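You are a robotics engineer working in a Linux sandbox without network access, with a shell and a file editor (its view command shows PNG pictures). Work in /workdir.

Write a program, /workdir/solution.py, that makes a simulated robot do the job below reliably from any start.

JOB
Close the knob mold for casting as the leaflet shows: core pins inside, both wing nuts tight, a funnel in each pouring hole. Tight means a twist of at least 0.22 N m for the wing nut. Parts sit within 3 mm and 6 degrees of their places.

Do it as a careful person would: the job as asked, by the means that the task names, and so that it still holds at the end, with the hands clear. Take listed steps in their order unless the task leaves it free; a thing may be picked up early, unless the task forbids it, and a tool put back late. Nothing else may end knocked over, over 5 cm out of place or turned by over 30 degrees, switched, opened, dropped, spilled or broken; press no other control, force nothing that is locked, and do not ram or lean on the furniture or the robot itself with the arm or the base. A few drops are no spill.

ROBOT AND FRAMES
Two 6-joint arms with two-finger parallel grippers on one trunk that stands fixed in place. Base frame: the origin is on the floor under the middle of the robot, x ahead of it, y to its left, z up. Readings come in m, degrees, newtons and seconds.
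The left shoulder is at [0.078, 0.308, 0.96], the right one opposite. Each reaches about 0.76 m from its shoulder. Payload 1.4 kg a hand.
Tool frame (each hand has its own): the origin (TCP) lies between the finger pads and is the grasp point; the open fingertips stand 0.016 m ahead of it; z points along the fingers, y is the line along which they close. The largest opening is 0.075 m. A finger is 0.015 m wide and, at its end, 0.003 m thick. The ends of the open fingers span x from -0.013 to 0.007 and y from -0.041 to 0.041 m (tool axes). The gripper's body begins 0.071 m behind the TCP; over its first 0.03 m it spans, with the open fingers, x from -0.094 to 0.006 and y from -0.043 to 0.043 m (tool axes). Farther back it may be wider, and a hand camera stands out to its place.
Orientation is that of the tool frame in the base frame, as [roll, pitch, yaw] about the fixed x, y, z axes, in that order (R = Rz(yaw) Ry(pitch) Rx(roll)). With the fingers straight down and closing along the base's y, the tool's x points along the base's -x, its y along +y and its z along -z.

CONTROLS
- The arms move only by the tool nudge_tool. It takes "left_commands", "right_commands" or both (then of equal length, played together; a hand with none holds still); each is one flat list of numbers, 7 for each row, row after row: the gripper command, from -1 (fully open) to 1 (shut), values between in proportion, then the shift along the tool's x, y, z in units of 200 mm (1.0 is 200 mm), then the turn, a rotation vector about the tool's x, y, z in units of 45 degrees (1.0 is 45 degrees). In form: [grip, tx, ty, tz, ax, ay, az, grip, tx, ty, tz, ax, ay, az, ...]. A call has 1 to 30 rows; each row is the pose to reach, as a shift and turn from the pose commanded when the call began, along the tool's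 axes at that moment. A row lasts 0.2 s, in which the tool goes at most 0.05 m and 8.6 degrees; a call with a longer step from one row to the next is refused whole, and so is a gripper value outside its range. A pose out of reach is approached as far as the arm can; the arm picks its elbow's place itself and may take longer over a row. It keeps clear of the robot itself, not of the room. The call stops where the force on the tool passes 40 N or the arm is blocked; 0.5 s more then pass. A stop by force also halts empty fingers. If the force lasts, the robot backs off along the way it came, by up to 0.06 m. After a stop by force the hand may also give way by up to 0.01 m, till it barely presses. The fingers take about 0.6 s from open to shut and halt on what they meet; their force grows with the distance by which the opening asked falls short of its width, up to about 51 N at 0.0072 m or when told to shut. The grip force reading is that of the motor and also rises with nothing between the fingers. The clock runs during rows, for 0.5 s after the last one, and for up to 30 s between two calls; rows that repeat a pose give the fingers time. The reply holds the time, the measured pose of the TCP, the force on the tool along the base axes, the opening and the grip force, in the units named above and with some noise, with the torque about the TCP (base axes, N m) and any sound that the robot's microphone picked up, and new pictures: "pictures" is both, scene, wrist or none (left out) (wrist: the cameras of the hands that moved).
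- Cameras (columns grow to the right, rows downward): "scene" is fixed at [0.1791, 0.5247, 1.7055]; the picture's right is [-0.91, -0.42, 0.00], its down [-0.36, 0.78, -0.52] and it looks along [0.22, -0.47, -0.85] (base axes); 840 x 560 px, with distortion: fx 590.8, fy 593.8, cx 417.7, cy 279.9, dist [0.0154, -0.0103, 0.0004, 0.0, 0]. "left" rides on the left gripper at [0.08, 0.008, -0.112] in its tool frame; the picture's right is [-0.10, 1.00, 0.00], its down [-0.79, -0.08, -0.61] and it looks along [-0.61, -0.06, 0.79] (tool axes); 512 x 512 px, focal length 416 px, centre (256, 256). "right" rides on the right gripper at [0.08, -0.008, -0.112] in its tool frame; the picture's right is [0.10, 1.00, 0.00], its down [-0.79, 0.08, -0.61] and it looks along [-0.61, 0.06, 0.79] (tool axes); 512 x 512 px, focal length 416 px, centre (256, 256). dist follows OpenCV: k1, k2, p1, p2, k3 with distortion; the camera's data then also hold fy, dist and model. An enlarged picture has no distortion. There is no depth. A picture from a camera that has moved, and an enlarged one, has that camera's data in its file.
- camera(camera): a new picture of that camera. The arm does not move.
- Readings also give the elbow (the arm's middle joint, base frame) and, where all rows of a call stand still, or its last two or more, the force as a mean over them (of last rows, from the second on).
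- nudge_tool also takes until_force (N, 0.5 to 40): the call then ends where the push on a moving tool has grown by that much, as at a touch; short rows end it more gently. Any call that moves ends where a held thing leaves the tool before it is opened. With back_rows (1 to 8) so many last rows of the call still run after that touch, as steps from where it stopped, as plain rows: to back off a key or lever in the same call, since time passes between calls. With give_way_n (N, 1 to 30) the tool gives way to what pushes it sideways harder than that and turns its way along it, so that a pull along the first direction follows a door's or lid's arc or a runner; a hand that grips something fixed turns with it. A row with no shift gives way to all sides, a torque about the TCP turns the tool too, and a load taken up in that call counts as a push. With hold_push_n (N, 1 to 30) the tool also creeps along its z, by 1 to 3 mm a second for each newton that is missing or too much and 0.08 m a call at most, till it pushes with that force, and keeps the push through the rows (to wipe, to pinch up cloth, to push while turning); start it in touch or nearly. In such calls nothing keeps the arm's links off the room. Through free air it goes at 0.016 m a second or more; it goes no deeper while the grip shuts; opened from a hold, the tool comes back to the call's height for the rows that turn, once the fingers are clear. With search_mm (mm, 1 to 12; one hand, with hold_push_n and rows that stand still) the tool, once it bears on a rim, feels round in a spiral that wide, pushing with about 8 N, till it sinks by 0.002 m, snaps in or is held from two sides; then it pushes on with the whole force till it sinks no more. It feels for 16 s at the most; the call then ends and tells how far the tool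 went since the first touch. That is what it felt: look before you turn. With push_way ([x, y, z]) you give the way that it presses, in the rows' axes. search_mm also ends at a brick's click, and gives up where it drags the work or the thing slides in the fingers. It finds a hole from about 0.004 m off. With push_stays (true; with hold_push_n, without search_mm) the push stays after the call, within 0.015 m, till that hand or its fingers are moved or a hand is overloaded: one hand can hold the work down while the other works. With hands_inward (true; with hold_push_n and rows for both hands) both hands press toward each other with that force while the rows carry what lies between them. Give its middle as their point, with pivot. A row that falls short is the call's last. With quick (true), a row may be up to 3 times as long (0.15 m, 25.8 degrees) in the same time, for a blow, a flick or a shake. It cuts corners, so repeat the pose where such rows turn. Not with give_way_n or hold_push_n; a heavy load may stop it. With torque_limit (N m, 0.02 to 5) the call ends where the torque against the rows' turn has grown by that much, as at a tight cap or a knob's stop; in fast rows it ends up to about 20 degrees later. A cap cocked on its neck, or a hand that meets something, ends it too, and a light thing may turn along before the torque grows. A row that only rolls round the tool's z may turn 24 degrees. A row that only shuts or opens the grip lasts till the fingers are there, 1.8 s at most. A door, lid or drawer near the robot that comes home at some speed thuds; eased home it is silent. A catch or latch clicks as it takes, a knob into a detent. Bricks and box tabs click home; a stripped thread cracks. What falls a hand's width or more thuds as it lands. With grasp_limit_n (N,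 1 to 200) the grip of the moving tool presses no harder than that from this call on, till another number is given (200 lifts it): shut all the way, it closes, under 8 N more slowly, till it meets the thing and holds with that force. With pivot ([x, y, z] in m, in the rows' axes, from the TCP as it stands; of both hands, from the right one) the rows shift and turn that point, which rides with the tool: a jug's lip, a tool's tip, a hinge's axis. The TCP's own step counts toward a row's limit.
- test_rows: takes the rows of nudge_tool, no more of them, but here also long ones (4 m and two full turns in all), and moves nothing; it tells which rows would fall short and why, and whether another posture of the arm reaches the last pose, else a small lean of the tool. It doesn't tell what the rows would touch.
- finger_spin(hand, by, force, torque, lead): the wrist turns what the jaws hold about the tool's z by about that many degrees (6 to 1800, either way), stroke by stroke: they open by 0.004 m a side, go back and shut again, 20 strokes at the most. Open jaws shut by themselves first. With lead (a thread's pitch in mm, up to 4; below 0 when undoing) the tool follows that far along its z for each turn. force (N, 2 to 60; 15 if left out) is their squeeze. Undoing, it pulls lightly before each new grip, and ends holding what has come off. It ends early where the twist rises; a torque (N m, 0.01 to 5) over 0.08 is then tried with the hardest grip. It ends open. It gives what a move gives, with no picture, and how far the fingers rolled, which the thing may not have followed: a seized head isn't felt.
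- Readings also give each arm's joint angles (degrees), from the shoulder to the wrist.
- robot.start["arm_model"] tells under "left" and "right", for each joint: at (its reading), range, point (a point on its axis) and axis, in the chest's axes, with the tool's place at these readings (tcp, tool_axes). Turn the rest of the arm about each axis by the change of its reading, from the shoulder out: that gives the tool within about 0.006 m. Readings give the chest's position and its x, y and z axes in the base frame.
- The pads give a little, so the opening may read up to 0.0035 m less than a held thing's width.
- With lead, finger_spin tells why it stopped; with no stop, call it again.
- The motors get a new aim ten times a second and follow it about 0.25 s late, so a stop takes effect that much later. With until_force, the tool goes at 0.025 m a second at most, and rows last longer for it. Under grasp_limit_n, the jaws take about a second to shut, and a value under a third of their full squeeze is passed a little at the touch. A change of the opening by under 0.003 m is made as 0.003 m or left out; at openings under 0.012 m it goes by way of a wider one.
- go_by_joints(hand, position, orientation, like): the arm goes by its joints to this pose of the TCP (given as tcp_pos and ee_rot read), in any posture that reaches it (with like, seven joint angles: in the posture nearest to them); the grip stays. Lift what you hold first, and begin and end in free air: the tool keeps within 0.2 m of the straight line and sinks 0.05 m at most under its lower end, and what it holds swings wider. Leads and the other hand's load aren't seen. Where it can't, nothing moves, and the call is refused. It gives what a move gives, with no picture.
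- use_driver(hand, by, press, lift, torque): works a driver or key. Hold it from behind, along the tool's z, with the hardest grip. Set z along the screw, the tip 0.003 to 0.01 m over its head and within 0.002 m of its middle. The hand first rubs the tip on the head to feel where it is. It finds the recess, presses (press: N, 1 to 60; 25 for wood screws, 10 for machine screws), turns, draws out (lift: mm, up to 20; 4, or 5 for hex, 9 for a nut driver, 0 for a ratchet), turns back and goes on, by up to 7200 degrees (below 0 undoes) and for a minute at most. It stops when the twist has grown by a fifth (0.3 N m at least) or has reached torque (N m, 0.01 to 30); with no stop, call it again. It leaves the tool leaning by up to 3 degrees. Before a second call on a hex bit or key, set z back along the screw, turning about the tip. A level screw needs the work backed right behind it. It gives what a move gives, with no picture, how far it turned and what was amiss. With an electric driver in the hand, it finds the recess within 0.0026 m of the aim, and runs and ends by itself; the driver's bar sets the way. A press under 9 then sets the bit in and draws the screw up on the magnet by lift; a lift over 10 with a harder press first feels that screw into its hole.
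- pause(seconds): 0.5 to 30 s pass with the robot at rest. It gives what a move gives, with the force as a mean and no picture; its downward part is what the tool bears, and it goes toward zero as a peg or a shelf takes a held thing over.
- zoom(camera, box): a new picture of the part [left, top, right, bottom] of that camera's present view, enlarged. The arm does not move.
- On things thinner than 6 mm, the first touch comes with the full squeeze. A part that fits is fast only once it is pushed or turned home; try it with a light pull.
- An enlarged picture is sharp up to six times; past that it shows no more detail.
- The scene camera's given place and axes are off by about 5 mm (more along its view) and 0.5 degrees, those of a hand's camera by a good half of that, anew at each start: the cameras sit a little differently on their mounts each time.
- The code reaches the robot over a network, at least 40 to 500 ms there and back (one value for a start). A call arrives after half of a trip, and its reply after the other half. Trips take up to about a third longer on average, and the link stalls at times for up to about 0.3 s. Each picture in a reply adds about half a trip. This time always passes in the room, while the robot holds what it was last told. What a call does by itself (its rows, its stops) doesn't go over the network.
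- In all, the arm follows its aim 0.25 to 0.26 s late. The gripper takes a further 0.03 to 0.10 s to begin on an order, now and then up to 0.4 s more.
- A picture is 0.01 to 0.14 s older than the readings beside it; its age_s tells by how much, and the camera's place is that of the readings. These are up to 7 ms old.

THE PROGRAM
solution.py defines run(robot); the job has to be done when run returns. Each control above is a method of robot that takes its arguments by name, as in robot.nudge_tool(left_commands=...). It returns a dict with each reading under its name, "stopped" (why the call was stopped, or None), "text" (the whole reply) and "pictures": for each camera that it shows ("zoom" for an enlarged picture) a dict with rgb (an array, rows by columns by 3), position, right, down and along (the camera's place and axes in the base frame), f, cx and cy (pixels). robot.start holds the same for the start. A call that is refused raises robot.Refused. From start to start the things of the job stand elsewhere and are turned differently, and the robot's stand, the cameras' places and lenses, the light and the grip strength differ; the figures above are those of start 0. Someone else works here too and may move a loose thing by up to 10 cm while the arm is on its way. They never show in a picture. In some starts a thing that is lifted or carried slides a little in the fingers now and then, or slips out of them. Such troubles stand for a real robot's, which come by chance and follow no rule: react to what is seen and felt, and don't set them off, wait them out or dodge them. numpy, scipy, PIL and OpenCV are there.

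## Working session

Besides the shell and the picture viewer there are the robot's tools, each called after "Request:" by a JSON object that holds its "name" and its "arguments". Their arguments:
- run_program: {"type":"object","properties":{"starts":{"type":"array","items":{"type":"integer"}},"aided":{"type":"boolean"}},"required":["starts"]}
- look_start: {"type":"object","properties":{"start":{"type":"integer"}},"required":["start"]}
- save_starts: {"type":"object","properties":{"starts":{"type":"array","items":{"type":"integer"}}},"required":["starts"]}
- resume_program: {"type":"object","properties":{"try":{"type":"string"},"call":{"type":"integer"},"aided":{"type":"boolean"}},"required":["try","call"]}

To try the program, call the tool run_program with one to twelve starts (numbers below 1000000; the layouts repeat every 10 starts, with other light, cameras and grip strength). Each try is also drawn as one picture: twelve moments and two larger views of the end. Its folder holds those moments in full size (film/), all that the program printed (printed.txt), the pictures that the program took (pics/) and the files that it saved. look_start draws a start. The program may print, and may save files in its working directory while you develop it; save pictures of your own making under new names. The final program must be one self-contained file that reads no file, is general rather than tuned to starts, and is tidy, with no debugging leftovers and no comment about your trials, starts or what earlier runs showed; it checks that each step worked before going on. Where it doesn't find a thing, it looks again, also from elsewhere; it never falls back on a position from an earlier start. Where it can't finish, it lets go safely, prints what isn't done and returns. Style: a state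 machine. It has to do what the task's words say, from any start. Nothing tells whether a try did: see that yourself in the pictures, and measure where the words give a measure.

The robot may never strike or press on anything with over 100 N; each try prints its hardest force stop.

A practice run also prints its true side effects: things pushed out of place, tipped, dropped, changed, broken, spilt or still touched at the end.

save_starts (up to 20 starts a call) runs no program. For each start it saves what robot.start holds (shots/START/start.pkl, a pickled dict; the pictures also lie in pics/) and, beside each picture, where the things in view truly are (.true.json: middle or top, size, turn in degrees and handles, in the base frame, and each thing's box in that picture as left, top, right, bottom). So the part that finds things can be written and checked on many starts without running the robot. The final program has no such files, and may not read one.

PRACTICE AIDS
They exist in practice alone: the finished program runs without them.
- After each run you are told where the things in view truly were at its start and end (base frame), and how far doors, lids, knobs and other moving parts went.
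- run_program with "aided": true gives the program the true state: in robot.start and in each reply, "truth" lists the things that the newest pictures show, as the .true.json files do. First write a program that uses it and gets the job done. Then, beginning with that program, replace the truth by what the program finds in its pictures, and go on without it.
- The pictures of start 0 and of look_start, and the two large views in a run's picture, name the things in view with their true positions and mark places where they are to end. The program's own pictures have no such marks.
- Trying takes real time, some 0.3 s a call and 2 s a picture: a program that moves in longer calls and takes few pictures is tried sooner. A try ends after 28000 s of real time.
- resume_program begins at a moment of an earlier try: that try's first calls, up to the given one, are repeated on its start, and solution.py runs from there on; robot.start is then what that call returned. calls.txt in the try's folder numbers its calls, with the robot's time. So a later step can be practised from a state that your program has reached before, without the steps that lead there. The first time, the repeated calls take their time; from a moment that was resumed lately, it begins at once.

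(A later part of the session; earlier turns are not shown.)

```bash
cd /workdir && cat src/l_find.py src/k_cell.py
```

```text
# ---------------------------------------------------------------- finding the parts

def peaks(merit, least, apart, most):
    """The pixels of the highest peaks of a map."""
    merit, found = merit.copy(), []
    while len(found) < most and merit.max() > least:
        v, u = np.unravel_index(merit.argmax(), merit.shape)
        found.append(np.array([u, v], float))
        cv2.circle(merit, (int(u), int(v)), int(apart), 0, -1)
    return found


def recognise(view, kind, poses, radius, own=None):
    """The best fit of a resting part that has about one of the poses."""
    fits = []
    for _, T in search_pose(view, kind.shape, poses, radius, own, keep=3, longest=0.045 * kind.small):
        slant = 2 if not kind.small else 0.7 if kind.round and abs(T[2, 2]) > 0.97 else 8
        fits.append(fit_pose([view], kind.shape, T, spread((20, 20, 2 if kind.small else 4), (slant, slant, 10)), 4 * MM, own))
    fit = soundest(view, kind, fits)
    for _ in range(2):
        if 0.3 < fit.support < 0.85:
            ray = unit(apply(fit.pose, kind.middle) - view.pose[:3, 3])
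            fits += [fit_pose([view], kind.shape, shift(*(ray * deeper)) @ fit.pose, spread(4, 8), 1.5 * MM, own)
                     for deeper in (-7 * MM, 0, 7 * MM)]
            fit = soundest(view, kind, fits)
    return fit


def soundest(view, kind, fits):
    """The best of some fits, where those count less that have most of the part out of sight."""
    return max(fits, key=lambda fit: fit.support * min(share_seen(view, kind, fit), 0.5), default=best_of([]))


def share_seen(view, kind, fit):
    return fit.count and fit.count / len(kind.shape.contour(apply(inv(fit.pose), view.pose[:3, 3]))[0])


def colour_share(view, kind, T, colour):
    """How much of a part's body shows the colour of a kind."""
    points = apply(T, np.vstack([hull.centre + share * (hull.corners - hull.centre) for hull in kind.shape.hulls
                                 for share in (0.2, 0.4, 0.6)]))
    return colour.tinted(view.sample(view.project(points)[None])).mean()


def likely(view, kind, T):
    """Whether the colours agree: the halves have one outline, and a cavity has the circles of a pin."""
    note('   colour', kind.name, colour_share(view, kind, T, PINK if kind.small else kind))
    return colour_share(view, kind, T, PINK) < 0.6 if kind.small else colour_share(view, kind, T, kind) > 0.3


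class Finder(Cell):
    """Searches the board and the table round it."""

    AREA = (0.215, 0.39)

    def survey(self):
        """Look over the board: where it lies, where the leaflet stands and where the large parts are."""
        views, relief = [], self.relief()
        relief.floor(0.84)
        for x, y in ((-1, -3), (1, -3), (1, -1), (-1, -1), (-1, 1), (1, 1), (1, 3), (-1, 3)):
            arm = self.overlook(apply(self.board.pose, (0.09 * x, 0.09 * y, 0)), relief)
            if arm:
                views.append(self.screen(arm.picture()))
        self.study(views)

    def study(self, views):
        fit = fit_pose(views, BOARD.shape, self.board.pose, spread((10, 10, 1), (0.2, 0.2, 2)), 12 * MM)
        if fit.support > 0.4:
            self.place_board(fit.pose)
        self.find_leaflet(views)
        self.find_blocks(views)

    def find_leaflet(self, views):
        """The leaflet's lower edge is the line at which the table's colour gives way to pale paper."""
        table = self.board.pose @ shift(z=TABLE_Z - MAT_Z)
        grid = np.stack(np.mgrid[0.12:0.32:0.002, -0.4:0.4:0.005, :1], -1)[:, :, 0]
        points, steps = apply(table, grid), []
        for view in views:
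            colour = cv2.cvtColor(view.sample(view.project(points)), cv2.COLOR_RGB2HSV)[..., 1]
            seen = view.shows(points.reshape(-1, 3)).reshape(colour.shape) & (grid[..., 0] > 0.168)
            steps.append(np.where(seen & np.roll(seen, 4, 0), np.roll(colour, 4, 0) - colour, 0))
        step = np.sum(steps, 0) / np.maximum(np.count_nonzero(steps, 0), 1)
        x, y, yaw = np.mgrid[0.176:0.27:0.002, -0.15:0.151:0.01, -12:12.1:1].reshape(3, -1, 1)
        along = np.linspace(-0.21, 0.21, 43)
        merit = ndimage.map_coordinates(step, [(x + 0.004 - along * np.sin(yaw * DEG) - 0.12) / 0.002,
                                               (y + along * np.cos(yaw * DEG) + 0.4) / 0.005], order=1).mean(1)
        best = merit.argmax()
        note('leaflet', merit[best], x[best, 0], y[best, 0], yaw[best, 0])
        if merit[best] > 0.05:
            self.leaflet.pose = table @ shift(x[best, 0], y[best, 0]) @ turn(EZ, yaw[best, 0] * DEG)

    def unexplained(self, view, on_things=False):
        """The pixels that show the table's working area, or what lies on it, and nothing that is known."""
        pixels = np.stack(np.meshgrid(*(np.arange(2, n, 4) for n in view.size)), -1).reshape(-1, 2)
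        points = view.on_level(pixels, MAT_Z + 2 * MM)
        kept = view.screens
        view.screens = [screen for screen in kept if not on_things or not isinstance(screen[0], Thing)] \
            + [(t, t.shape, t.pose, 0.0) for t in (self.leaflet, self.board)[:1 if on_things else 2]]
        free = (np.abs(apply(inv(self.board.pose), points)[:, :2]) < self.AREA).all(1) & view.shows(points, border=0)
        view.screens = kept
        free = cv2.erode(np.uint8(free.reshape(view.size[::-1] // 4)), np.ones((5, 5), np.uint8))
        return cv2.resize(free, tuple(view.size), interpolation=cv2.INTER_NEAREST)

    def resting(self, kind, spot):
        """The poses that a part may have near a spot, its own seats among them."""
        seats = [self.base.pose @ seat for seat in self.free_seats(kind)] if kind is self.due() else []
        return kind.lying(spot) + [T @ twin for T in seats if norm((T[:3, 3] - spot)[:2]) < 0.025
                                   for twin in (PIN.twins[:12] if kind is NUT else [np.eye(4)])]

    def find_blocks(self, views, on_things=False):
        """Find the missing large parts by their colours and outlines."""
        relief = self.relief()
        for kind in (kind for kind in self.missing() if not kind.small):
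            leads = []
            for view in views:
                scale = view.scale(view.on_level(view.centre, MAT_Z))
                tinted = np.float32(kind.tinted(view.smooth) * self.unexplained(self.screen(view), on_things))
                merit = cv2.GaussianBlur(tinted, (0, 0), 0.02 * scale)
                leads += [(merit[int(v), int(u)], view, (u, v)) for u, v in peaks(merit, 0.3, 0.06 * scale, 3)]
            best = 0, None
            for _, view, pixel in sorted(leads, key=lambda lead: -lead[0]):
                fit = recognise(view, kind, self.resting(kind, relief.under(view, pixel)), 0.07 if kind is PLATE else 0.04)
                seen = share_seen(view, kind, fit)
                note('block', kind.name, fit.support, seen)
                if fit.support > kind.proof and seen > 0.45 and fit.support * seen > best[0] and likely(view, kind, fit.pose):
                    best = fit.support * seen, fit.pose
                if best[0] > 0.7:
                    break
            if best[0]:
                self.things.append(Thing(kind, best[1]))

    def hints(self, view, on_things=False):
        """Pixels round which unexplained edges run in many directions, as they do at a small part."""
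        size = 0.02 * view.scale(view.on_level(view.centre, MAT_Z))
        maps = np.maximum(view.edge_maps(1) - 0.2, 0) * self.unexplained(view, on_things)
        busy = np.sort([cv2.GaussianBlur(m, (0, 0), size / 3) for m in maps], axis=0)[:5].mean(0) * size
        return [(busy[int(v), int(u)], (u, v)) for u, v in peaks(busy, 0.15, 1.25 * size, 6)]

    def identify(self, view, spot, thorough):
        """The missing small part that a picture shows near a spot, or None. If thorough, also one that leans on something."""
        finds = []
        for leaning in (False, True)[:1 + thorough]:
            for kind in (kind for kind in self.missing() if kind.small):
                fit = recognise(view, kind, kind.tumbled(spot) if leaning else self.resting(kind, spot), 0.028)
                found, seen = Thing(kind, fit.pose), share_seen(view, kind, fit)
                note('   try', kind.name, fit.support, seen, tilt(fit.pose) / DEG) if fit.support > 0.6 else None
                apart = all(norm(found.middle() - thing.middle()) > 0.018 for thing in self.things if thing.kind.small)
                if seen > 0.5 and fit.support > kind.proof + 0.25 * (1 - seen) and apart and likely(view, kind, fit.pose):
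                    finds.append((fit.support + 0.15 * (kind is not PIN), found))
            if any(merit > 0.94 for merit, _ in finds):
                break
        return max(finds, key=lambda find: find[0], default=(0, None))[1]

    def examine(self, arm, spot, thorough):
        """See in an enlarged picture whether a missing small part lies at a spot."""
        view = self.screen(arm.picture(spot + 0.04 * np.array(list(product((-1, 1), (-1, 1), (0, 1))))))
        found = self.identify(view, spot, thorough)
        note('examine', (spot / MM).round().tolist(), thorough, found and found.kind.name)
        trace('examine', view, [(found.shape, found.pose)] if found else [])
        if found:
            self.things.append(found)
        return found is not None

    def search(self, around=None, views=36):
        """Look for the missing parts, nearest a place first, and again from other sides."""
        spots = apply(self.board.pose, list(product(*(np.arange(0.015 - half, half, 0.02) for half in self.AREA), [0.01])))
        spots = spots[spots[:, 0] > STAND_X + 0.03]
        near = np.exp(-0.5 * (np.linalg.norm(spots[:, None] - spots, axis=-1) / 0.06) ** 2)
        weight = np.ones(len(spots)) if around is None else np.exp(-np.linalg.norm((spots - around)[:, :2], axis=1) / 0.08)
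        looks, eyes = np.zeros(len(spots)), []
        for _ in range(views):
            if not self.missing():
                break
            relief = self.relief()
            aim = (near @ (weight * 0.05 ** looks)).argmax()
            target, again = spots[aim], looks[aim]
            looks += 0.3 * near[aim]
            arm = self.overlook(target, relief, avoid=[eye for at, eye in eyes if norm(at - target) < 0.08])
            if arm is None:
                continue
            view = self.screen(arm.picture())
            trace('search', view, [])
            eyes.append((target, view.pose[:3, 3]))
            for on_things in (False, True)[:1 + (around is not None and norm((target - around)[:2]) < 0.1)]:
                self.find_blocks([view], on_things)
                for merit, pixel in self.hints(self.screen(view), on_things):
                    spot = relief.under(view, pixel)
                    at = np.linalg.norm((spots - spot)[:, :2], axis=1).argmin()
                    fresh = looks[at] < again + 1.1 and merit > 0.75 * 0.4 ** int(looks[at])
                    if fresh and any(kind.small for kind in self.missing()) \
                            and self.unexplained(self.screen(view), on_things)[int(pixel[1]), int(pixel[0])]:
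                        if not self.examine(arm, spot, bool(merit > 1.0)) and merit > 1.3 and looks[at] < 1:
                            weight[at] *= 400
            looks += view.shows(spots, border=25)

    def spot(self, arm, thing, radius):
        """Look at a resting thing from where the hand is, and note where it lies."""
        view = self.screen(arm.picture(thing.corners(radius)))
        kind, middle = thing.kind, thing.middle()
        turns = [0] if kind.round and tilt(thing.pose) < 15 * DEG else (0, -5, 5, -10, 10)
        fit = recognise(view, kind, [shift(*middle) @ turn(EZ, angle * DEG) @ shift(*-middle) @ thing.pose for angle in turns], radius, thing)
        floor = (*middle[:2], apply(thing.pose, kind.corners)[:, 2].min())
        for poses, enough in ((kind.lying, 0.8), (kind.tumbled, 0.7 * kind.small)):
            if fit.support < enough:
                fit = soundest(view, kind, [fit, recognise(view, kind, poses(floor), radius, thing)])
        note('spot', kind.name, fit.support, fit.count, gap(fit.pose, thing.pose))
        trace('spot', view, [(kind.shape, fit.pose)])
        if fit.support > 0.5:
            thing.pose = fit.pose
        return fit.support > 0.5


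# ---------------------------------------------------------------- the two arms at the table

def note(*words):
    pass


def trace(tag, view, items):
    pass


class Cell:
    """Both arms and all that is known to stand on the table; moves the arms clear of it."""

    def __init__(self, robot):
        self.robot = robot
        self.arms = [Arm(robot, hand) for hand in ('left', 'right')]
        self.base, self.board, self.leaflet = (Thing(kind, shift(0.38, 0.1, MAT_Z)) for kind in (BASE, BOARD, LEAFLET))
        self.things = [self.base, self.board, self.leaflet]
        self.place_board(self.board.pose)
        self.sightings = []
        self.working = set(self.arms)

    def relief(self, *without, more=()):
        held = [arm.load[0] for arm in self.arms if arm.load]
        return Relief([t for t in (*self.things, *more) if t not in without and t not in held], self.board.pose)

    def missing(self):
        """The kinds of which a part is still to be found."""
        return [kind for kind in PARTS if sum(thing.kind is kind for thing in self.things) < len(kind.seats)]

    def screen(self, view, *without):
        """Note in a view which things may hide others."""
        view.screens = [screen for screen in view.screens if not isinstance(screen[0], Thing)] \
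            + [(t, t.shape, t.pose, 0.7 * MM) for t in self.things if t not in (self.board, self.leaflet, *without)]
        return view

    # -- moving

    def route(self, arm, T, relief):
        """Joint angles that lead to a pose: up, across and down, no higher than need be."""
        points = gripper_points(round(arm.opening(), 3))[::2]
        if arm.load:
            thing, hold = arm.load
            points = np.vstack([points, apply(hold, thing.kind.corners), apply(hold, thing.kind.shape.edges[::3, :3])])
        start = arm.pose()
        low, high = arm.chain.limits
        best = None
        for lift in np.arange(0, 0.3, 0.025):
            level = min(start[2, 3], T[2, 3]) + lift
            a, b = (raised(P, max(0.0, level - P[2, 3])) for P in (start, T))
            up, down = np.clip(arm.line(start, a), low, high), np.clip(arm.line(T, b), low, high)
            count = int(np.abs(down[-1] - up[-1]).max() / (3 * DEG)) + 2
            bulge = np.sin(np.linspace(0, np.pi, count))[:, None].clip(0) ** 0.6 * (0, 1, -1.3, 0.3, 0, 0)
            for stretch in np.arange(0, 41, 10) * DEG:
                across = np.clip(np.linspace(up[-1], down[-1], count) + stretch * bulge, low, high)
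                poses = arm.pose(across)
                clear = arm.chain.clearance(across, poses)
                if clear.min() >= min(0.1, clear[0], clear[-1]):
                    break
            least = relief.gaps(poses, points)[:, 2].min()
            if best is None or least > best[0]:
                best = least, [*up[:-1], *across[::2], *down[::-1], arm.joints(T)]
            if least > 15 * MM:
                break
        return best[1]

    def move(self, arm, T, relief):
        if self.missing():
            relief.floor(MAT_Z + 0.05)
        for _ in range(3):
            stopped = arm.play(arm.lead(self.route(arm, T, relief)))
            if not stopped or norm(gap(arm.pose(), T)[:3]) < 8 * MM:
                return
            arm.glide(raised(arm.pose(), 0.03))
            if stopped != 'out of reach':
                break
        raise Setback('the arm was stopped on its way')

    def travel(self, arm, T, relief=None):
        """Take an arm to a pose, with the other one out of the way."""
        for other in self.working - {arm}:
            self.park(other)
        self.working.add(arm)
        self.move(arm, T, relief or self.relief())

    def park(self, arm):
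        self.move(arm, arm.berth, self.relief())
        self.working.discard(arm)

    # -- looking

    def outlooks(self, arm, target, distances, relief, pixel=(0, -0.2)):
        """Poses of the tool from which its camera has a point in view."""
        way = arm.mount[:3, :3] @ unit((*pixel, 1))
        poses = np.array([shift(*target) @ tool_turn(yaw, pitch, roll) @ shift(*-(arm.mount[:3, 3] + distance * way))
                          for yaw in range(-180, 180, 20) for pitch in range(-30, 31, 15) for roll in (-25, 0, 25)
                          for distance in distances])
        poses = poses[arm.room(poses) > 8 * DEG]
        points = gripper_points(0.075)[::2]
        return poses[relief.gaps(poses, points)[:, 2] > 30 * MM]

    def sight_base(self, view, starts, radius):
        """The base's pose as one picture has it, or None."""
        fits = []
        for _ in range(2):
            fits += [fit_pose([view], BASE.shape, T, spread(15, 4), 6 * MM)
                     for _, T in search_pose(view, BASE.shape, starts, radius, level=False, keep=4)]
            fit = max(fits, key=lambda f: f.support * min(f.count, 350), default=None)
            note('sight', fit and (round(fit.support, 2), fit.count))
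            if fit is None or fit.support > 0.85:
                break
            starts, radius = [fit.pose @ turn(EZ, angle * DEG) for angle in range(-6, 7, 2)], 0.02
        return fit.pose if fit and fit.support > 0.72 and fit.count > 200 else None

    def place_board(self, T):
        """Note where the board lies; till it is measured, the leaflet is taken to lean right behind it."""
        self.board.pose = frame(rot(EZ * wrap(heading(T[:3, 0]), np.pi)), (*T[:2, 3], MAT_Z))
        self.leaflet.pose = self.board.pose @ shift(0.18, 0, TABLE_Z - MAT_Z)
        for arm, other in zip(self.arms, self.arms[::-1]):
            foot = arm.chain.foot
            out = unit((0.19, np.clip(T[1, 3] + 0.54 * arm.side - foot[1], -0.15, 0.15), 0))
            arm.berth = shift(*(foot[:2] + 0.23 * out[:2]), 0.97) @ tool_turn(heading(out) / DEG)
            other.fence = arm.berth[1, 3] - 0.19 * arm.side

    def find_base(self, x, y):
        """Look for the base around a spot of the table."""
        relief = self.relief()
        relief.floor(0.88)
        arm = self.overlook(np.array([x, y, MAT_Z]), relief, 0.37)
        if arm is None:
            return False
        view = arm.picture()
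        starts = [shift(x + dx, y + dy, MAT_Z) @ turn(EZ, yaw * DEG)
                  for dx, dy in product(np.arange(-0.14, 0.15, 0.07), repeat=2) for yaw in range(0, 180, 8)]
        T = self.sight_base(view, starts, 0.045)
        if T is None:
            return False
        self.sightings = [(arm, arm.read(), inv(view.pose) @ T)]
        self.base.pose, _ = calibrate(self.arms, self.sightings, frame(levelled(T)[:3, :3], (*T[:2, 3], MAT_Z)))
        self.place_board(self.base.pose @ turn(EZ, np.pi / 2))
        return True

    def learn(self, arm):
        """Learn where an arm and its camera truly are from pictures of the base."""
        relief = self.relief()
        relief.floor(0.86)
        poses = self.outlooks(arm, self.base.middle(), (0.26, 0.34), relief)
        joints = arm.joints(poses)
        apart = np.full(len(poses), np.inf)
        views, mount, good = [], arm.mount, 0
        choice = np.abs(joints - np.median(joints, 0)).sum(1).argmin()
        while good < 7 and len(views) < good + 4:
            apart = np.minimum(apart, np.linalg.norm((joints - joints[choice]) * (2, 2, 1.5, 1, 1, 0.6), axis=1))
            self.travel(arm, poses[choice], relief)
            views.append(arm.picture())
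            turns = [self.base.pose @ turn(EZ, angle * DEG) for angle in range(-8, 9, 2)]
            T = self.sight_base(views[-1], turns, 0.05 if good < 2 else 0.025)
            if T is not None:
                self.sightings.append((arm, arm.read(), inv(views[-1].pose) @ T))
                self.base.pose, misses = calibrate(self.arms, self.sightings, self.base.pose)
                good = sum(miss < 2 and by is arm for miss, (by, _, _) in zip(misses, self.sightings))
            choice = apart.argmax()
        for view in views:
            view.pose, view.screens = mount, []
        fit = max((fit_pose(views, finger_lines(arm.opening()), shift(*start), spread(3, 0.3), 5 * MM, None, np.eye(4))
                   for start in 4 * MM * np.vstack([np.eye(3), -np.eye(3)])), key=lambda f: f.support)
        arm.mount = shift(*-fit.pose[:3, 3]) @ mount
        self.base.pose, misses = calibrate(self.arms, self.sightings, self.base.pose)
        note(arm.hand, 'mount', fit.support, gap(fit.pose, np.eye(4)), (arm.errors[:6] / DEG).round(1).tolist(), arm.errors[6:], misses.round(1).tolist())
        return good >= 4

    def overlook(self, target, relief, distance=0.3, avoid=()):
        """Bring a camera over a point, as steeply as may be but not from the directions to avoid; returns its arm."""
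        options = []
        for arm in self.arms:
            poses = self.outlooks(arm, target, (distance,), relief)
            rays = unit((poses @ arm.mount)[:, :3, 3] - target)
            cost = np.arccos(rays[:, 2]) + 0.3 * np.arccos(-poses[:, 2, 2]) + 0.15 * (arm not in self.working) \
                + 0.05 * np.abs(arm.joints(poses) - arm.read()).sum(1) + 2 * np.maximum(20 * DEG - arm.room(poses), 0)
            for eye in avoid:
                cost += 2 * np.maximum(35 * DEG - np.arccos(np.clip(rays @ unit(eye - target), -1, 1)), 0)
            if len(poses):
                options.append((cost.min(), arm, poses[cost.argmin()]))
        if not options:
            return None
        _, arm, T = min(options, key=lambda option: option[0])
        with suppress(Setback):         # a picture from where the arm has got to will do
            self.travel(arm, T, relief)
        return arm

    def seated(self, *kinds):
        return [thing for thing in self.things if thing.seat is not None and thing.kind in kinds]

    def free_seats(self, kind):
        """The empty places for a kind of part, lined up with the parts that it has to fit."""
        under = {thing.kind: flat(thing.seat) for thing in self.seated(PINK, TEAL, PLATE)}
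        first, second, share = {PIN: (PINK, PINK, 0), TEAL: (PINK, PINK, 0), PLATE: (BASE, TEAL, 0.4),
                                FUNNEL: (PLATE, TEAL, 0.3)}.get(kind, (BASE, BASE, 0))
        a, b = under.get(first, np.eye(4)), under.get(second, np.eye(4))
        return [moved(a, share * gap(b, a)) @ seat for seat in kind.seats
                if all(norm(gap(seat, thing.seat)[:2]) > 0.01 for thing in self.seated(kind))]

    def due(self):
        """The kind of part that the leaflet asks for next."""
        return next((kind for kind in PARTS if self.free_seats(kind)), None)

    def on_mold(self, point, margin=0.0):
        return (np.abs(apply(inv(self.base.pose), point)[:2]) < BASE.corners.max(0)[:2] + margin).all()

    def mold(self):
        """The base and all that keeps still on it, as one shape."""
        shape = Shape().join(BASE.shape, np.eye(4))
        for thing in self.seated(PINK, PIN, TEAL, PLATE, FUNNEL):
            shape.join(thing.kind.shape, thing.seat)
        return shape

    def move_base(self, T):
        self.base.pose = T
        for thing in self.seated(*PARTS):
            thing.pose = T @ thing.seat

    def spot_mold(self, views, radius=0.0, doubt=5.0):
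        """Measure where the mold stands."""
        shape, start = self.mold(), self.base.pose
        for view in views:
            self.screen(view, self.base, *self.seated(PINK, PIN, TEAL, PLATE, FUNNEL))
        prior = spread(doubt * np.array([1, 1, 0.6]), doubt * np.array([0.2, 0.2, 0.6]))
        starts = [start]
        if radius:
            turns = [start @ turn(EZ, angle * DEG) for angle in range(-6, 7, 2)]
            starts = [T for _, T in search_pose(views[0], shape, turns, radius, keep=2)]
        fit = best_of(fit_pose(views, shape, T, prior, min(3, 1 + doubt) * MM) for T in starts)
        (fit.support < 0.75 or fit.count < 150 or norm(gap(fit.pose, start)[:3]) > 2.5 * MM) and note('mold', fit.support, fit.count, gap(fit.pose, start))
        if fit.support > 0.55:
            self.move_base(fit.pose)
        for view in views:
            self.screen(view)
        return fit.support > 0.55

    def find_mold(self):
        """Look for the mold from above, where it stood and round about. Returns the arm that sees it."""
        shape, eyes, before = self.mold(), [], self.base.pose
        for _ in range(4):
            relief = self.relief()
            relief.floor(MAT_Z + 0.11)
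            arm = self.overlook(self.base.middle(), relief, 0.3, eyes)
            if arm is None:
                break
            view = arm.picture()
            eyes.append(view.pose[:3, 3])
            if self.spot_mold([view], 0.02):
                return arm
            starts = [shift(x, y) @ before @ turn(EZ, yaw * DEG) for x, y in product((-0.07, 0, 0.07), repeat=2)
                      for yaw in range(-48, 49, 6)]
            self.screen(view, self.base, *self.seated(*PARTS))
            fit = best_of(fit_pose([view], shape, T, spread((15, 15, 3), (1, 1, 4)), 6 * MM)
                          for _, T in search_pose(view, shape, starts, 0.045, keep=4))
            if fit.support > 0.55:
                self.move_base(fit.pose)
                return arm
        raise Setback('the mold is not to be found')

    def spot_load(self, arm, view, fresh=False):
        """Measure how the thing in the fingers sits. Its distance is the least sure, so that is kept unless it slid."""
        thing, hold = arm.load
        tool = arm.pose()
        before = thing.pose = tool @ hold
        if thing.kind in (PINK, TEAL):
            thing.shape = thing.kind.shape.squeezed(min(arm.opening() / MM + 0.2, 53.3) / 56)
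        prior = spread((3, 1.5, 3), (3, 5, 3), tool[:3, :3])
        fit = fit_pose([view], thing.shape, before, prior, 2 * MM, thing)
        for pitches, rolls in ((range(-8, 9, 4), [0]), (range(-60, 61, 6), range(-18, 19, 6))):
            if fit.support < 0.75 or fresh and len(rolls) == 1:
                poses = [tool @ turn(EY, a * DEG) @ turn(EX, b * DEG) @ hold for a in pitches for b in rolls]
                if not thing.kind.small:
                    skew = rotvec(aligning(hold[:3, 1], EY * np.sign(hold[1, 1])))
                    poses += [tool @ shift(z=7 * MM) @ turn(skew, share) @ shift(z=-7 * MM) @ hold
                              for share in np.linspace(0, 1, int(norm(skew) / (2.5 * DEG)) + 1)[1:]]
                found = search_pose(view, thing.shape, poses, 8 * MM, thing, level=False, keep=3)
                fit = best_of([fit, *(fit_pose([view], thing.shape, T, prior, 3 * MM, thing) for _, T in found)])
        step = gap(fit.pose, before)
        slid = np.linalg.norm(view.project(apply(fit.pose, thing.kind.corners))
                              - view.project(apply(before, thing.kind.corners)), axis=1).mean() / view.scale(thing.middle())
        (slid > 0.5 * MM or fit.support < 0.75) and note('load', fit.support, fit.count, slid / MM, np.r_[step[:3] @ tool[:3, :3], step[3:] @ tool[:3, :3]])
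        if fit.support < 0.45:
            return False
        if fresh or slid > 0.5 * MM or not thing.kind.small:
            ray = unit(thing.middle() - view.pose[:3, 3])
            deeper = ray * np.dot(apply(fit.pose, thing.kind.middle) - thing.middle(), ray)
            thing.pose = shift(*(-0.5 * deeper * (thing.kind.small and slid < 2.5 * MM))) @ fit.pose
            arm.load = thing, inv(tool) @ thing.pose
        return True
```

```bash
cd /workdir && cat src/h_room.py && grep -n "^def \|^class \|    def " src/a_geo.py src/d_view.py && sed -n '/^def spread/,/^def search_pose/p' src/d_view.py && sed -n '/^def nut_shape/,/^def /p' src/c_parts.py
```

```text
# ---------------------------------------------------------------- what stands on the table

class Thing:
    def __init__(self, kind, pose):
        self.kind, self.pose, self.shape = kind, pose, kind.shape
        self.seat = None        # its pose on the base, once it is put in

    def middle(self):
        return apply(self.pose, self.kind.middle)

    def corners(self, margin=0.0):
        """The corners of a box around the thing."""
        low, high = self.kind.corners.min(0) - margin, self.kind.corners.max(0) + margin
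        return apply(self.pose, list(product(*zip(low, high))))


class Relief:
    """How high things stand over each spot of the table."""

    CELL, ORIGIN, SIZE = 2 * MM, np.array([-0.1, -0.9]), (560, 920)

    def __init__(self, things, board):
        self.board = board
        self.height = np.full(self.SIZE, TABLE_Z, np.float32)
        self.spots = np.stack(np.mgrid[:self.SIZE[0], :self.SIZE[1]], -1) * self.CELL + self.ORIGIN
        ahead, across = np.moveaxis((self.spots - board[:2, 3]) @ board[:2, :2], -1, 0)
        across = np.abs(across)
        self.height[across > np.where(ahead > -0.02, 0.365, 0.42)] = TABLE_Z + 0.08      # whatever stands beside the board
        self.height[across > 0.64] = 2.0                    # the table may end at a wall
        self.height[self.spots[..., 0] < STAND_X] = STAND_Z + 5 * MM
        for thing in things:
            for hull in thing.kind.shape.hulls:
                self._raise(hull, thing.pose)
        self.grown = [cv2.dilate(self.height, cv2.getStructuringElement(cv2.MORPH_ELLIPSE, (size, size)))
                      for size in (3, 7, 15)]

    def floor(self, height):
        """Take every spot to be filled up to a height."""
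        self.grown = [np.maximum(grown, np.float32(height)) for grown in self.grown]

    def _cells(self, points):
        return tuple(np.clip((points[..., k] - float(self.ORIGIN[k])) / self.CELL + 0.5, 0, self.SIZE[k] - 1)
                     .astype(np.int32) for k in range(2))

    def _raise(self, hull, T):
        i, j = self._cells(apply(T, hull.corners))
        window = np.s_[i.min():i.max() + 1, j.min():j.max() + 1]
        normals = hull.planes[:, :3] @ T[:3, :3].T
        up = np.where(np.abs(normals[:, 2]) < 1e-6, 1e-6, normals[:, 2])
        bound = (normals @ T[:3, 3] - hull.planes[:, 3] + 0.3 * MM - self.spots[window] @ normals[:, :2].T) / up
        top, bottom = bound[..., up > 0].min(-1), bound[..., up < 0].max(-1)
        self.height[window] = np.where(top >= bottom, np.maximum(self.height[window], top), self.height[window])

    def top(self, points):
        return self.height[self._cells(np.asarray(points))]

    def at(self, points, level=0):
        return self.grown[level][self._cells(np.asarray(points))]

    def under(self, view, pixel):
        """The spot that lies just under what a pixel shows."""
        points = view.on_level(pixel, np.arange(0.85, TABLE_Z, -2 * MM)[:, None])
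        floor = self.top(points)
        first = np.argmax(points[:, 2] < floor + 10 * MM)
        return np.r_[points[first, :2], floor[first]]

    def lift(self, thing):
        """How far a thing has to be raised to rest on the relief, as far as an error of measurement can explain."""
        points = apply(thing.pose, np.vstack([thing.kind.corners, thing.kind.shape.edges[:, :3]]))
        gaps = points[:, 2] - self.top(points)
        gaps = gaps[gaps > -7 * MM]
        return float(np.clip(-gaps.min(), -6 * MM, 7 * MM)) if len(gaps) else 0.0

    def gaps(self, poses, points, margins=0.0):
        """For each pose, the least height of its points over the relief, grown by 2, 6 and 14 mm."""
        gaps = np.zeros((len(poses), 3))
        points = np.c_[points, np.ones(len(points))].astype(np.float32)
        for first in range(0, len(poses), 200):
            world = points @ np.asarray(poses[first:first + 200], np.float32)[:, :3].transpose(0, 2, 1)
            i, j = self._cells(world)
            cells, bottom = i * self.SIZE[1] + j, world[..., 2] - np.float32(margins)
            for level, grown in enumerate(self.grown):
                gaps[first:first + 200, level] = (bottom - grown.take(cells)).min(1)
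        return gaps

    def crowding(self, poses, opening):
        """A cost for each pose of the hand, infinite where it would touch something."""
        points = gripper_points(opening)
        far = np.linalg.norm(points - (0, 0, 0.015), axis=1) - opening / 2
        margins = 0.04 * np.maximum(far, 0)
        gaps = np.zeros((len(poses), 3))
        for some in (np.s_[::23], np.s_[::1]):
            free = gaps[:, 0] >= 0
            gaps[free] = self.gaps(poses[free], points[some], margins[some])
        return np.where(gaps[:, 0] < 0, np.inf, 3.0 * (gaps[:, 1] < 0) + 0.7 * (gaps[:, 2] < 0))
src/a_geo.py:19:def norm(v):
src/a_geo.py:23:def unit(v):
src/a_geo.py:28:def rot(vector):
src/a_geo.py:32:def rotvec(R):
src/a_geo.py:36:def frame(R=None, p=(0, 0, 0)):
src/a_geo.py:44:def shift(x=0.0, y=0.0, z=0.0):
src/a_geo.py:48:def turn(axis, angle):
src/a_geo.py:52:def inv(T):
src/a_geo.py:56:def apply(T, points):
src/a_geo.py:60:def moved(T, step):
src/a_geo.py:65:def gap(A, B):
src/a_geo.py:70:def raised(T, dz):
src/a_geo.py:74:def heading(v):
src/a_geo.py:78:def wrap(angle, period=2 * np.pi):
src/a_geo.py:82:def tilt(T):
src/a_geo.py:86:def aligning(a, b):
src/a_geo.py:92:def tool_turn(yaw, pitch=0.0, roll=0.0):
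src/a_geo.py:97:def levelled(T):
src/a_geo.py:101:def flat(T):
src/d_view.py:5:def camera_pose(picture):
src/d_view.py:9:class View:
src/d_view.py:12:    def __init__(self, picture, pose):
src/d_view.py:25:    def carry(self, T):
src/d_view.py:30:    def local(self, points):
src/d_view.py:33:    def project(self, points):
src/d_view.py:37:    def ray(self, pixels):
src/d_view.py:41:    def on_level(self, pixels, z):
src/d_view.py:45:    def scale(self, point):
src/d_view.py:49:    def shows(self, points, own=None, border=3):
src/d_view.py:59:    def visible(self, shape, T, own=None):
src/d_view.py:64:    def normals(self, points, tangents):
src/d_view.py:70:    def sample(self, pixels):
src/d_view.py:74:    def steps(self, pixels, normals, reach):
src/d_view.py:84:    def edges_near(self, pixels, normals, reach):
src/d_view.py:98:    def edge_maps(self, cell):
src/d_view.py:110:    def short_edges(self, cell, longest):
src/d_view.py:125:def edge_terms(view, shape, T, reach, own=None):
src/d_view.py:139:def spread(position, angle, axes=None):
src/d_view.py:146:class Fit:
src/d_view.py:149:    def __init__(self, pose, support, count):
src/d_view.py:153:def best_of(fits):
src/d_view.py:157:def fit_pose(views, shape, start, prior, reach=3 * MM, own=None, expected=None):
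src/d_view.py:182:def search_pose(view, shape, poses, radius, own=None, level=True, keep=1, longest=None):
def spread(position, angle, axes=None):
    """A prior on a pose, from standard deviations in mm and degrees along the given axes."""
    sigma = np.r_[np.broadcast_to(position, 3) * MM, np.broadcast_to(angle, 3) * DEG]
    B = np.kron(np.eye(2), np.eye(3) if axes is None else axes)
    return B @ np.diag(sigma ** -2.0) @ B.T


class Fit:
    """A pose fitted to edges, the share of its lines that were found, and how many points of them are in view."""

    def __init__(self, pose, support, count):
        self.pose, self.support, self.count = pose, support, count


def best_of(fits):
    return max(fits, key=lambda fit: fit.support * fit.count / (fit.count + 10), default=Fit(np.eye(4), 0.0, 0))


def fit_pose(views, shape, start, prior, reach=3 * MM, own=None, expected=None):
    """Move a shape from its start until its lines lie on the pictures' edges."""
    T = start
    expected = start if expected is None else expected
    for stage in (1, 1, 0.7, 0.5, 0.35, 0.25, 0.15, 0, 0):
        rows = []
        for view in views:
            pixels = float(np.clip(stage * reach * view.scale(T[:3, 3]), 2.5, 60))
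            miss, slope, weights, strength = edge_terms(view, shape, T, pixels, own)
            rows.append((miss, slope, weights, strength, np.full(len(miss), pixels)))
        miss, slope, weights, strength, pixels = (np.concatenate(column) for column in zip(*rows))
        if len(miss) < 8:
            return Fit(T, 0.0, len(miss))
        step = np.zeros(6)
        noise = np.maximum(0.3 * pixels, 1.0)
        for _ in range(3):
            left = (miss - slope @ step) / np.maximum(0.3 * pixels, 0.6)
            w = weights * strength ** 2 / (strength ** 2 + EDGE_STEP ** 2) / (1 + left ** 2) ** 2 / noise ** 2
            information = slope.T @ (slope * w[:, None])
            step = np.linalg.solve(information + prior, slope.T @ (w * miss) + prior @ gap(expected, T))
        T = moved(T, step)
    found = (np.abs(miss - slope @ step) < 1.3) & (strength > 0.6 * EDGE_STEP)
    return Fit(T, float(weights[found].sum() / weights.sum()), len(miss))


def search_pose(view, shape, poses, radius, own=None, level=True, keep=1, longest=None):
def nut_shape():
    shape = Shape(1).lathe([(8.5, 0), (8.5, 10.75)]).ring(0, 0, 10.75, 4.3).ring(0, 0, 0, 4.3, (0, -1), (0, -1))
    outline = [(6.55, 10.7), (8.15, 2.4), (12.2, 3.6), (21.3, 12.6), (22.3, 19.7), (18.55, 23.3), (11.7, 21.5)]
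    wing = Shape(1).prism(outline, -1.7, 1.7, foot=1)
    for angle in (0, np.pi):
        shape.join(wing, turn(EZ, angle) @ turn(EX, np.pi / 2))
    return shape


def board_shape():
```

```bash
cd /workdir; cat lgs.sh; cat main.py
```

```text
#!/bin/bash
# logs of the last batch: lgs.sh grep-pattern [width]
n=$(ls /workdir/runs | tail -1 | cut -c1-3); for d in /workdir/runs/${n}_*; do echo "== $(basename $d)"; grep -E "$1" $d/log.txt | cut -c1-${2:-200}; done
_run=Job.run
def _wrap(name):
    f=getattr(Job,name)
    def g(self):
        save(self,'c%d'%_T['calls']) if name in('do_choose',) and not _T.get('replay') else None
        return f(self)
    setattr(Job,name,g)
_wrap('do_choose')
def run(robot):
    robot=Spy(robot)
    if RESUME: job=restore(robot,RESUME); job.run(State.CHOOSE)
    else: Job(robot).run()
    note('END')
RESUME=None
```

```bash
cd /workdir && grep -E "twists|tighten " runs/047_start80/log.txt | cut -c1-420 | head -60
```

```text
[613 1271s] twists -0.10/0/11/5 0.09/2/15/5 0.14/4/14/5 0.12/6/15/3 0.07/3/11/3 0.16/3/14/4 0.12/0/11/4 0.06/0/11/3 0.05/0/11/3 0.09/0/15/3 0.10/0/15/5 0.11/0/11/7 0.21/0/24/6 0.13/0/14/9 C 0.15/1/13/10 C 0.09/0/13/6 0.15/2/14/5 0.16/4/12/6 0.18/3/14/5 0.17/3/14/6 0.19/2/16/8 C 0.11/2/14/8 C 0.18/2/15/8 C 0.17/2/16/7 0.17/0/13/8 0.13/0/13/7 0.14/1/13/8 0.18/0/13/9 C -0.02/0/4/7 [-6.9 0.7 -4.2 0.3 1.7 8.7]
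[618 1276s] tighten left False 214 19.5
[659 1342s] twists -0.03/0/16/9 C -0.04/0/16/13 C 0.05/0/17/15 C 0.15/0/17/15 C 0.10/0/18/16 C 0.15/2/17/14 C 0.20/4/18/16 C 0.19/2/15/12 C 0.13/2/17/13 C 0.15/2/18/13 C 0.06/0/16/11 C 0.07/3/16/11 C 0.21/3/17/10 C 0.12/2/16/10 C 0.05/3/16/10 C 0.15/3/15/8 0.09/4/14/7 [-4.2 2.5 -8.4 -0.8 1.3 4.6]
[662 1344s] tighten left False 124 62.8
[703 1398s] twists -0.04/0/18/5 0.05/0/18/4 0.06/0/18/3 0.00/0/18/3 -0.03/0/2/5 0.00/0/22/3 0.07/0/20/3 0.03/0/21/3 0.06/0/19/4 0.03/0/21/4 0.04/0/21/4 0.02/0/22/5 0.04/0/18/6 0.06/0/20/6 0.04/0/21/6 0.09/0/21/7 0.06/0/21/8 0.12/0/21/8 0.08/0/21/8 0.09/0/21/8 C 0.11/0/16/6 0.11/0/14/8 0.12/0/16/8 C 0.21/0/17/10 C 0.23/0/16/8 C 0.19/2/14/6 0.15/3/16/6 0.18/2/19/5 0.21/1/17/6 [-5.7 0.5 -12.3 1. 2.1 4.5]
[708 1402s] tighten left False 214 -12.1
[768 1494s] twists -0.03/0/16/7 -0.05/0/14/7 0.06/0/14/8 C 0.12/0/17/8 0.09/0/16/7 0.13/0/14/7 0.16/0/16/7 0.19/0/20/12 C 0.13/0/16/9 C 0.05/0/17/12 C 0.06/0/19/16 C 0.06/0/16/11 C 0.07/0/17/11 C 0.03/0/17/9 C 0.07/1/16/10 C 0.03/2/17/11 C 0.19/5/16/10 C 0.16/5/10/10 C 0.05/1/17/24 C 0.20/5/16/17 C 0.09/0/12/27 C 0.04/3/16/13 C 0.04/2/14/14 C 0.10/2/17/13 C 0.03/2/14/16 C 0.11/2/15/14 C 0.06/3/14/14 C 0.07/2/15/14 C 
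[773 1497s] tighten left False 214 -69.1
[816 1553s] twists -0.07/0/17/3 0.02/0/16/2 0.04/0/17/1 0.03/0/17/2 0.06/0/17/3 0.09/0/17/4 0.05/0/16/4 0.03/0/17/5 0.04/0/18/6 0.01/0/16/7 0.09/0/17/7 0.06/0/17/8 0.03/0/18/8 C 0.04/0/16/8 0.03/0/16/8 C 0.11/0/15/10 C 0.15/0/14/6 0.13/0/13/6 0.11/1/14/8 C 0.11/0/18/7 0.07/0/20/7 0.07/0/21/7 0.08/0/18/7 0.07/0/16/8 0.11/0/16/8 C 0.09/0/16/7 0.15/0/15/7 0.08/0/16/9 C 0.11/0/16/7 [-1.7 -6.3 0.5 -1. 0.5 -0.1]
[821 1557s] tighten left False 218 -26.1
[867 1628s] twists -0.03/0/14/9 C 0.02/0/14/11 C 0.06/0/16/13 C 0.09/0/16/12 C 0.07/0/16/12 C 0.16/2/16/11 C 0.15/2/16/12 C 0.16/3/18/13 C 0.23/4/15/13 C 0.10/0/17/9 C 0.14/1/15/10 C 0.12/2/16/11 C 0.14/2/14/11 C 0.12/3/15/10 C 0.06/3/17/10 C 0.12/2/18/12 C 0.18/2/17/12 C 0.09/3/17/11 C 0.08/3/20/8 C [-1. 5.1 4.3 -1.6 0.6 7.8]
[872 1632s] tighten left False 139 71.7
[899 1671s] twists 0.00/0/12/4 0.08/0/15/6 0.11/0/15/7 0.05/1/10/9 C 0.20/3/16/7 0.21/5/17/10 C 0.16/2/17/9 C 0.22/3/15/9 C 0.25/2/18/10 C 0.02/0/1/9 C 0.06/0/18/10 C 0.11/0/16/2 [-2.2 -0.7 1.8 -0.6 0.2 3.6]
[904 1675s] tighten left False 78.8 32.1
[970 1779s] twists -0.02/2/15/9 C 0.10/2/14/9 C 0.10/2/15/10 C 0.12/0/15/8 C 0.04/1/18/8 0.09/0/14/7 0.01/0/13/8 C 0.03/0/18/12 C 0.03/0/18/12 C 0.04/0/18/17 C 0.05/0/16/17 C 0.00/0/17/14 C 0.10/0/16/13 C 0.00/0/16/15 C 0.10/1/16/12 C 0.11/2/16/15 C 0.14/6/17/15 C 0.17/6/16/14 C 0.24/5/19/12 C 0.17/1/18/9 C 0.16/4/18/11 C 0.11/1/18/10 C 0.07/1/17/11 C 0.19/1/18/12 C 0.16/0/16/11 C 0.14/1/16/12 C 0.09/0/15/13 C 0.13/2
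[975 1783s] tighten left False 214 24.9
[1032 1862s] twists -0.02/0/21/6 0.04/0/17/4 -0.01/0/18/5 0.03/0/19/2 0.01/0/29/5 0.01/0/0/3 0.01/0/-1/12 C 0.01/0/-1/7 0.04/0/1/11 C 0.00/0/-1/5 0.04/0/-1/8 0.03/0/-2/11 C -0.02/0/-1/9 C 0.05/0/-1/12 C 0.05/0/-0/9 C 0.05/0/0/11 C 0.04/0/2/10 C 0.07/0/1/12 C 0.06/0/1/11 C 0.01/0/1/13 C 0.06/0/-2/14 C 0.06/0/1/14 C 0.05/0/1/14 C 0.04/0/-0/15 C 0.03/0/2/15 C 0.04/0/-1/15 C 0.02/0/1/16 C 0.04/0/1/16 C 0.07/0/1/16 C [22.
[1035 1864s] tighten left False 218 29.8
[1105 1978s] twists 0.02/2/9/15 C 0.02/2/9/17 C 0.02/2/9/15 C -0.02/2/12/15 C 0.03/2/10/17 C 0.05/2/9/16 C 0.09/1/12/18 C 0.05/1/9/19 C 0.00/1/12/19 C 0.01/0/9/26 C 0.04/0/9/24 C -0.01/0/8/27 C -0.03/0/9/22 C -0.01/0/9/26 C -0.01/0/9/24 C 0.04/0/9/25 C 0.01/0/3/17 C 0.02/1/3/28 C 0.00/0/2/29 C 0.02/0/6/28 C -0.01/1/4/27 C 0.01/0/1/29 C 0.05/0/2/29 C 0.03/0/4/30 C -0.03/0/1/32 C 0.02/1/1/28 C 0.04/1/1/30 C 0.00/1/2/31
[1110 1982s] tighten left False 218 7.12
[1168 2066s] twists -0.01/17/29/13 C -0.08/15/27/14 C -0.06/12/27/15 C -0.02/0/24/15 C -0.06/0/27/18 C -0.06/0/25/21 C 0.01/2/26/24 C 0.03/3/24/24 C 0.10/0/24/25 C 0.13/0/25/31 C 0.13/0/24/32 C 0.13/0/24/34 C 0.02/0/24/35 C 0.05/0/25/37 C 0.07/0/21/35 C 0.02/0/25/36 C 0.02/0/24/38 C 0.02/0/26/43 C 0.05/0/24/44 C 0.06/0/20/47 C 0.06/0/17/50 C 0.06/0/19/50 C 0.13/0/21/52 C 0.15/0/20/49 C 0.11/0/21/52 C 0.18/0/19/51 C [
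[1175 2076s] tighten left False 184 31.6
[1242 2198s] twists 0.04/0/17/5 0.12/3/18/5 0.16/5/16/4 0.12/6/15/5 0.14/5/15/4 0.08/4/16/5 0.13/4/14/6 0.13/3/19/7 0.15/1/14/8 C 0.10/0/19/10 C 0.08/0/18/10 C 0.15/1/18/9 C 0.10/0/18/9 C 0.10/0/16/9 C 0.16/0/16/8 C 0.13/0/17/10 C 0.07/0/14/9 C [-0.4 -3.3 0.2 -1.3 -1.8 7.1]
[1245 2200s] tighten right False 112 67
[1284 2249s] twists -0.04/0/12/4 0.07/0/16/5 0.13/0/15/7 0.17/0/17/9 C 0.16/0/18/8 C 0.16/0/18/10 C 0.19/0/18/7 0.09/3/14/7 0.19/4/15/7 0.19/6/16/6 0.25/6/13/6 0.19/6/15/6 0.17/4/18/6 0.22/6/15/5 0.14/5/19/5 0.15/4/14/5 0.14/4/19/5 0.18/5/15/6 0.19/4/13/6 0.15/4/18/6 0.14/4/16/7 0.14/2/14/9 C 0.18/1/14/10 C 0.05/0/14/9 C 0.10/0/15/8 C 0.22/0/14/5 [-3.4 -3.5 -8.1 -1.2 0.7 0.7]
[1287 2251s] tighten right False 154 -67.9
[1328 2311s] twists -0.02/0/20/6 0.11/0/14/6 0.08/0/18/6 0.14/0/14/5 0.10/0/19/7 0.25/1/16/5 0.26/0/20/6 0.04/2/5/8 0.21/0/20/8 0.22/0/18/8 0.29/1/24/11 C 0.23/0/21/8 C 0.17/0/23/11 C 0.18/0/19/9 C 0.12/0/22/8 C 0.19/0/22/9 C 0.14/0/21/11 C 0.17/4/23/11 C 0.08/7/21/9 C 0.14/2/20/5 0.11/2/17/6 0.21/4/16/5 0.08/0/19/4 0.44/7/19/4 0.48/9/20/4 0.64/16/20/4 [-0.7 -3.1 -4. -3.5 -2.7 6.4]
[1332 2314s] tighten right True 152 -87.7
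[1358 2349s] twists 0.04/0/11/5 0.05/0/11/3 0.09/0/11/2 0.09/0/14/1 0.15/0/24/5 0.18/0/15/5 0.20/0/13/6 0.30/0/14/8 0.35/1/13/6 0.31/1/13/7 0.22/2/15/9 C 0.08/0/16/5 0.20/0/15/7 0.17/1/17/8 0.28/2/17/9 C 0.35/5/18/8 0.52/6/15/8 0.53/13/14/8 [-4. -5.5 -5.6 -2.1 1. 5.4]
[1362 2352s] tighten right True 97.5 55.2
[1380 2376s] twists 0.04/0/17/5 0.01/0/16/6 0.14/0/16/7 0.14/4/21/6 0.16/5/17/7 0.13/5/17/6 0.12/6/18/6 0.31/6/15/6 0.25/5/17/5 0.15/1/17/4 0.46/8/19/4 0.55/10/17/4 [-0.7 -2.7 -4.1 -3.4 -2.2 5.4]
[1386 2381s] tighten right True 60 2.59
```

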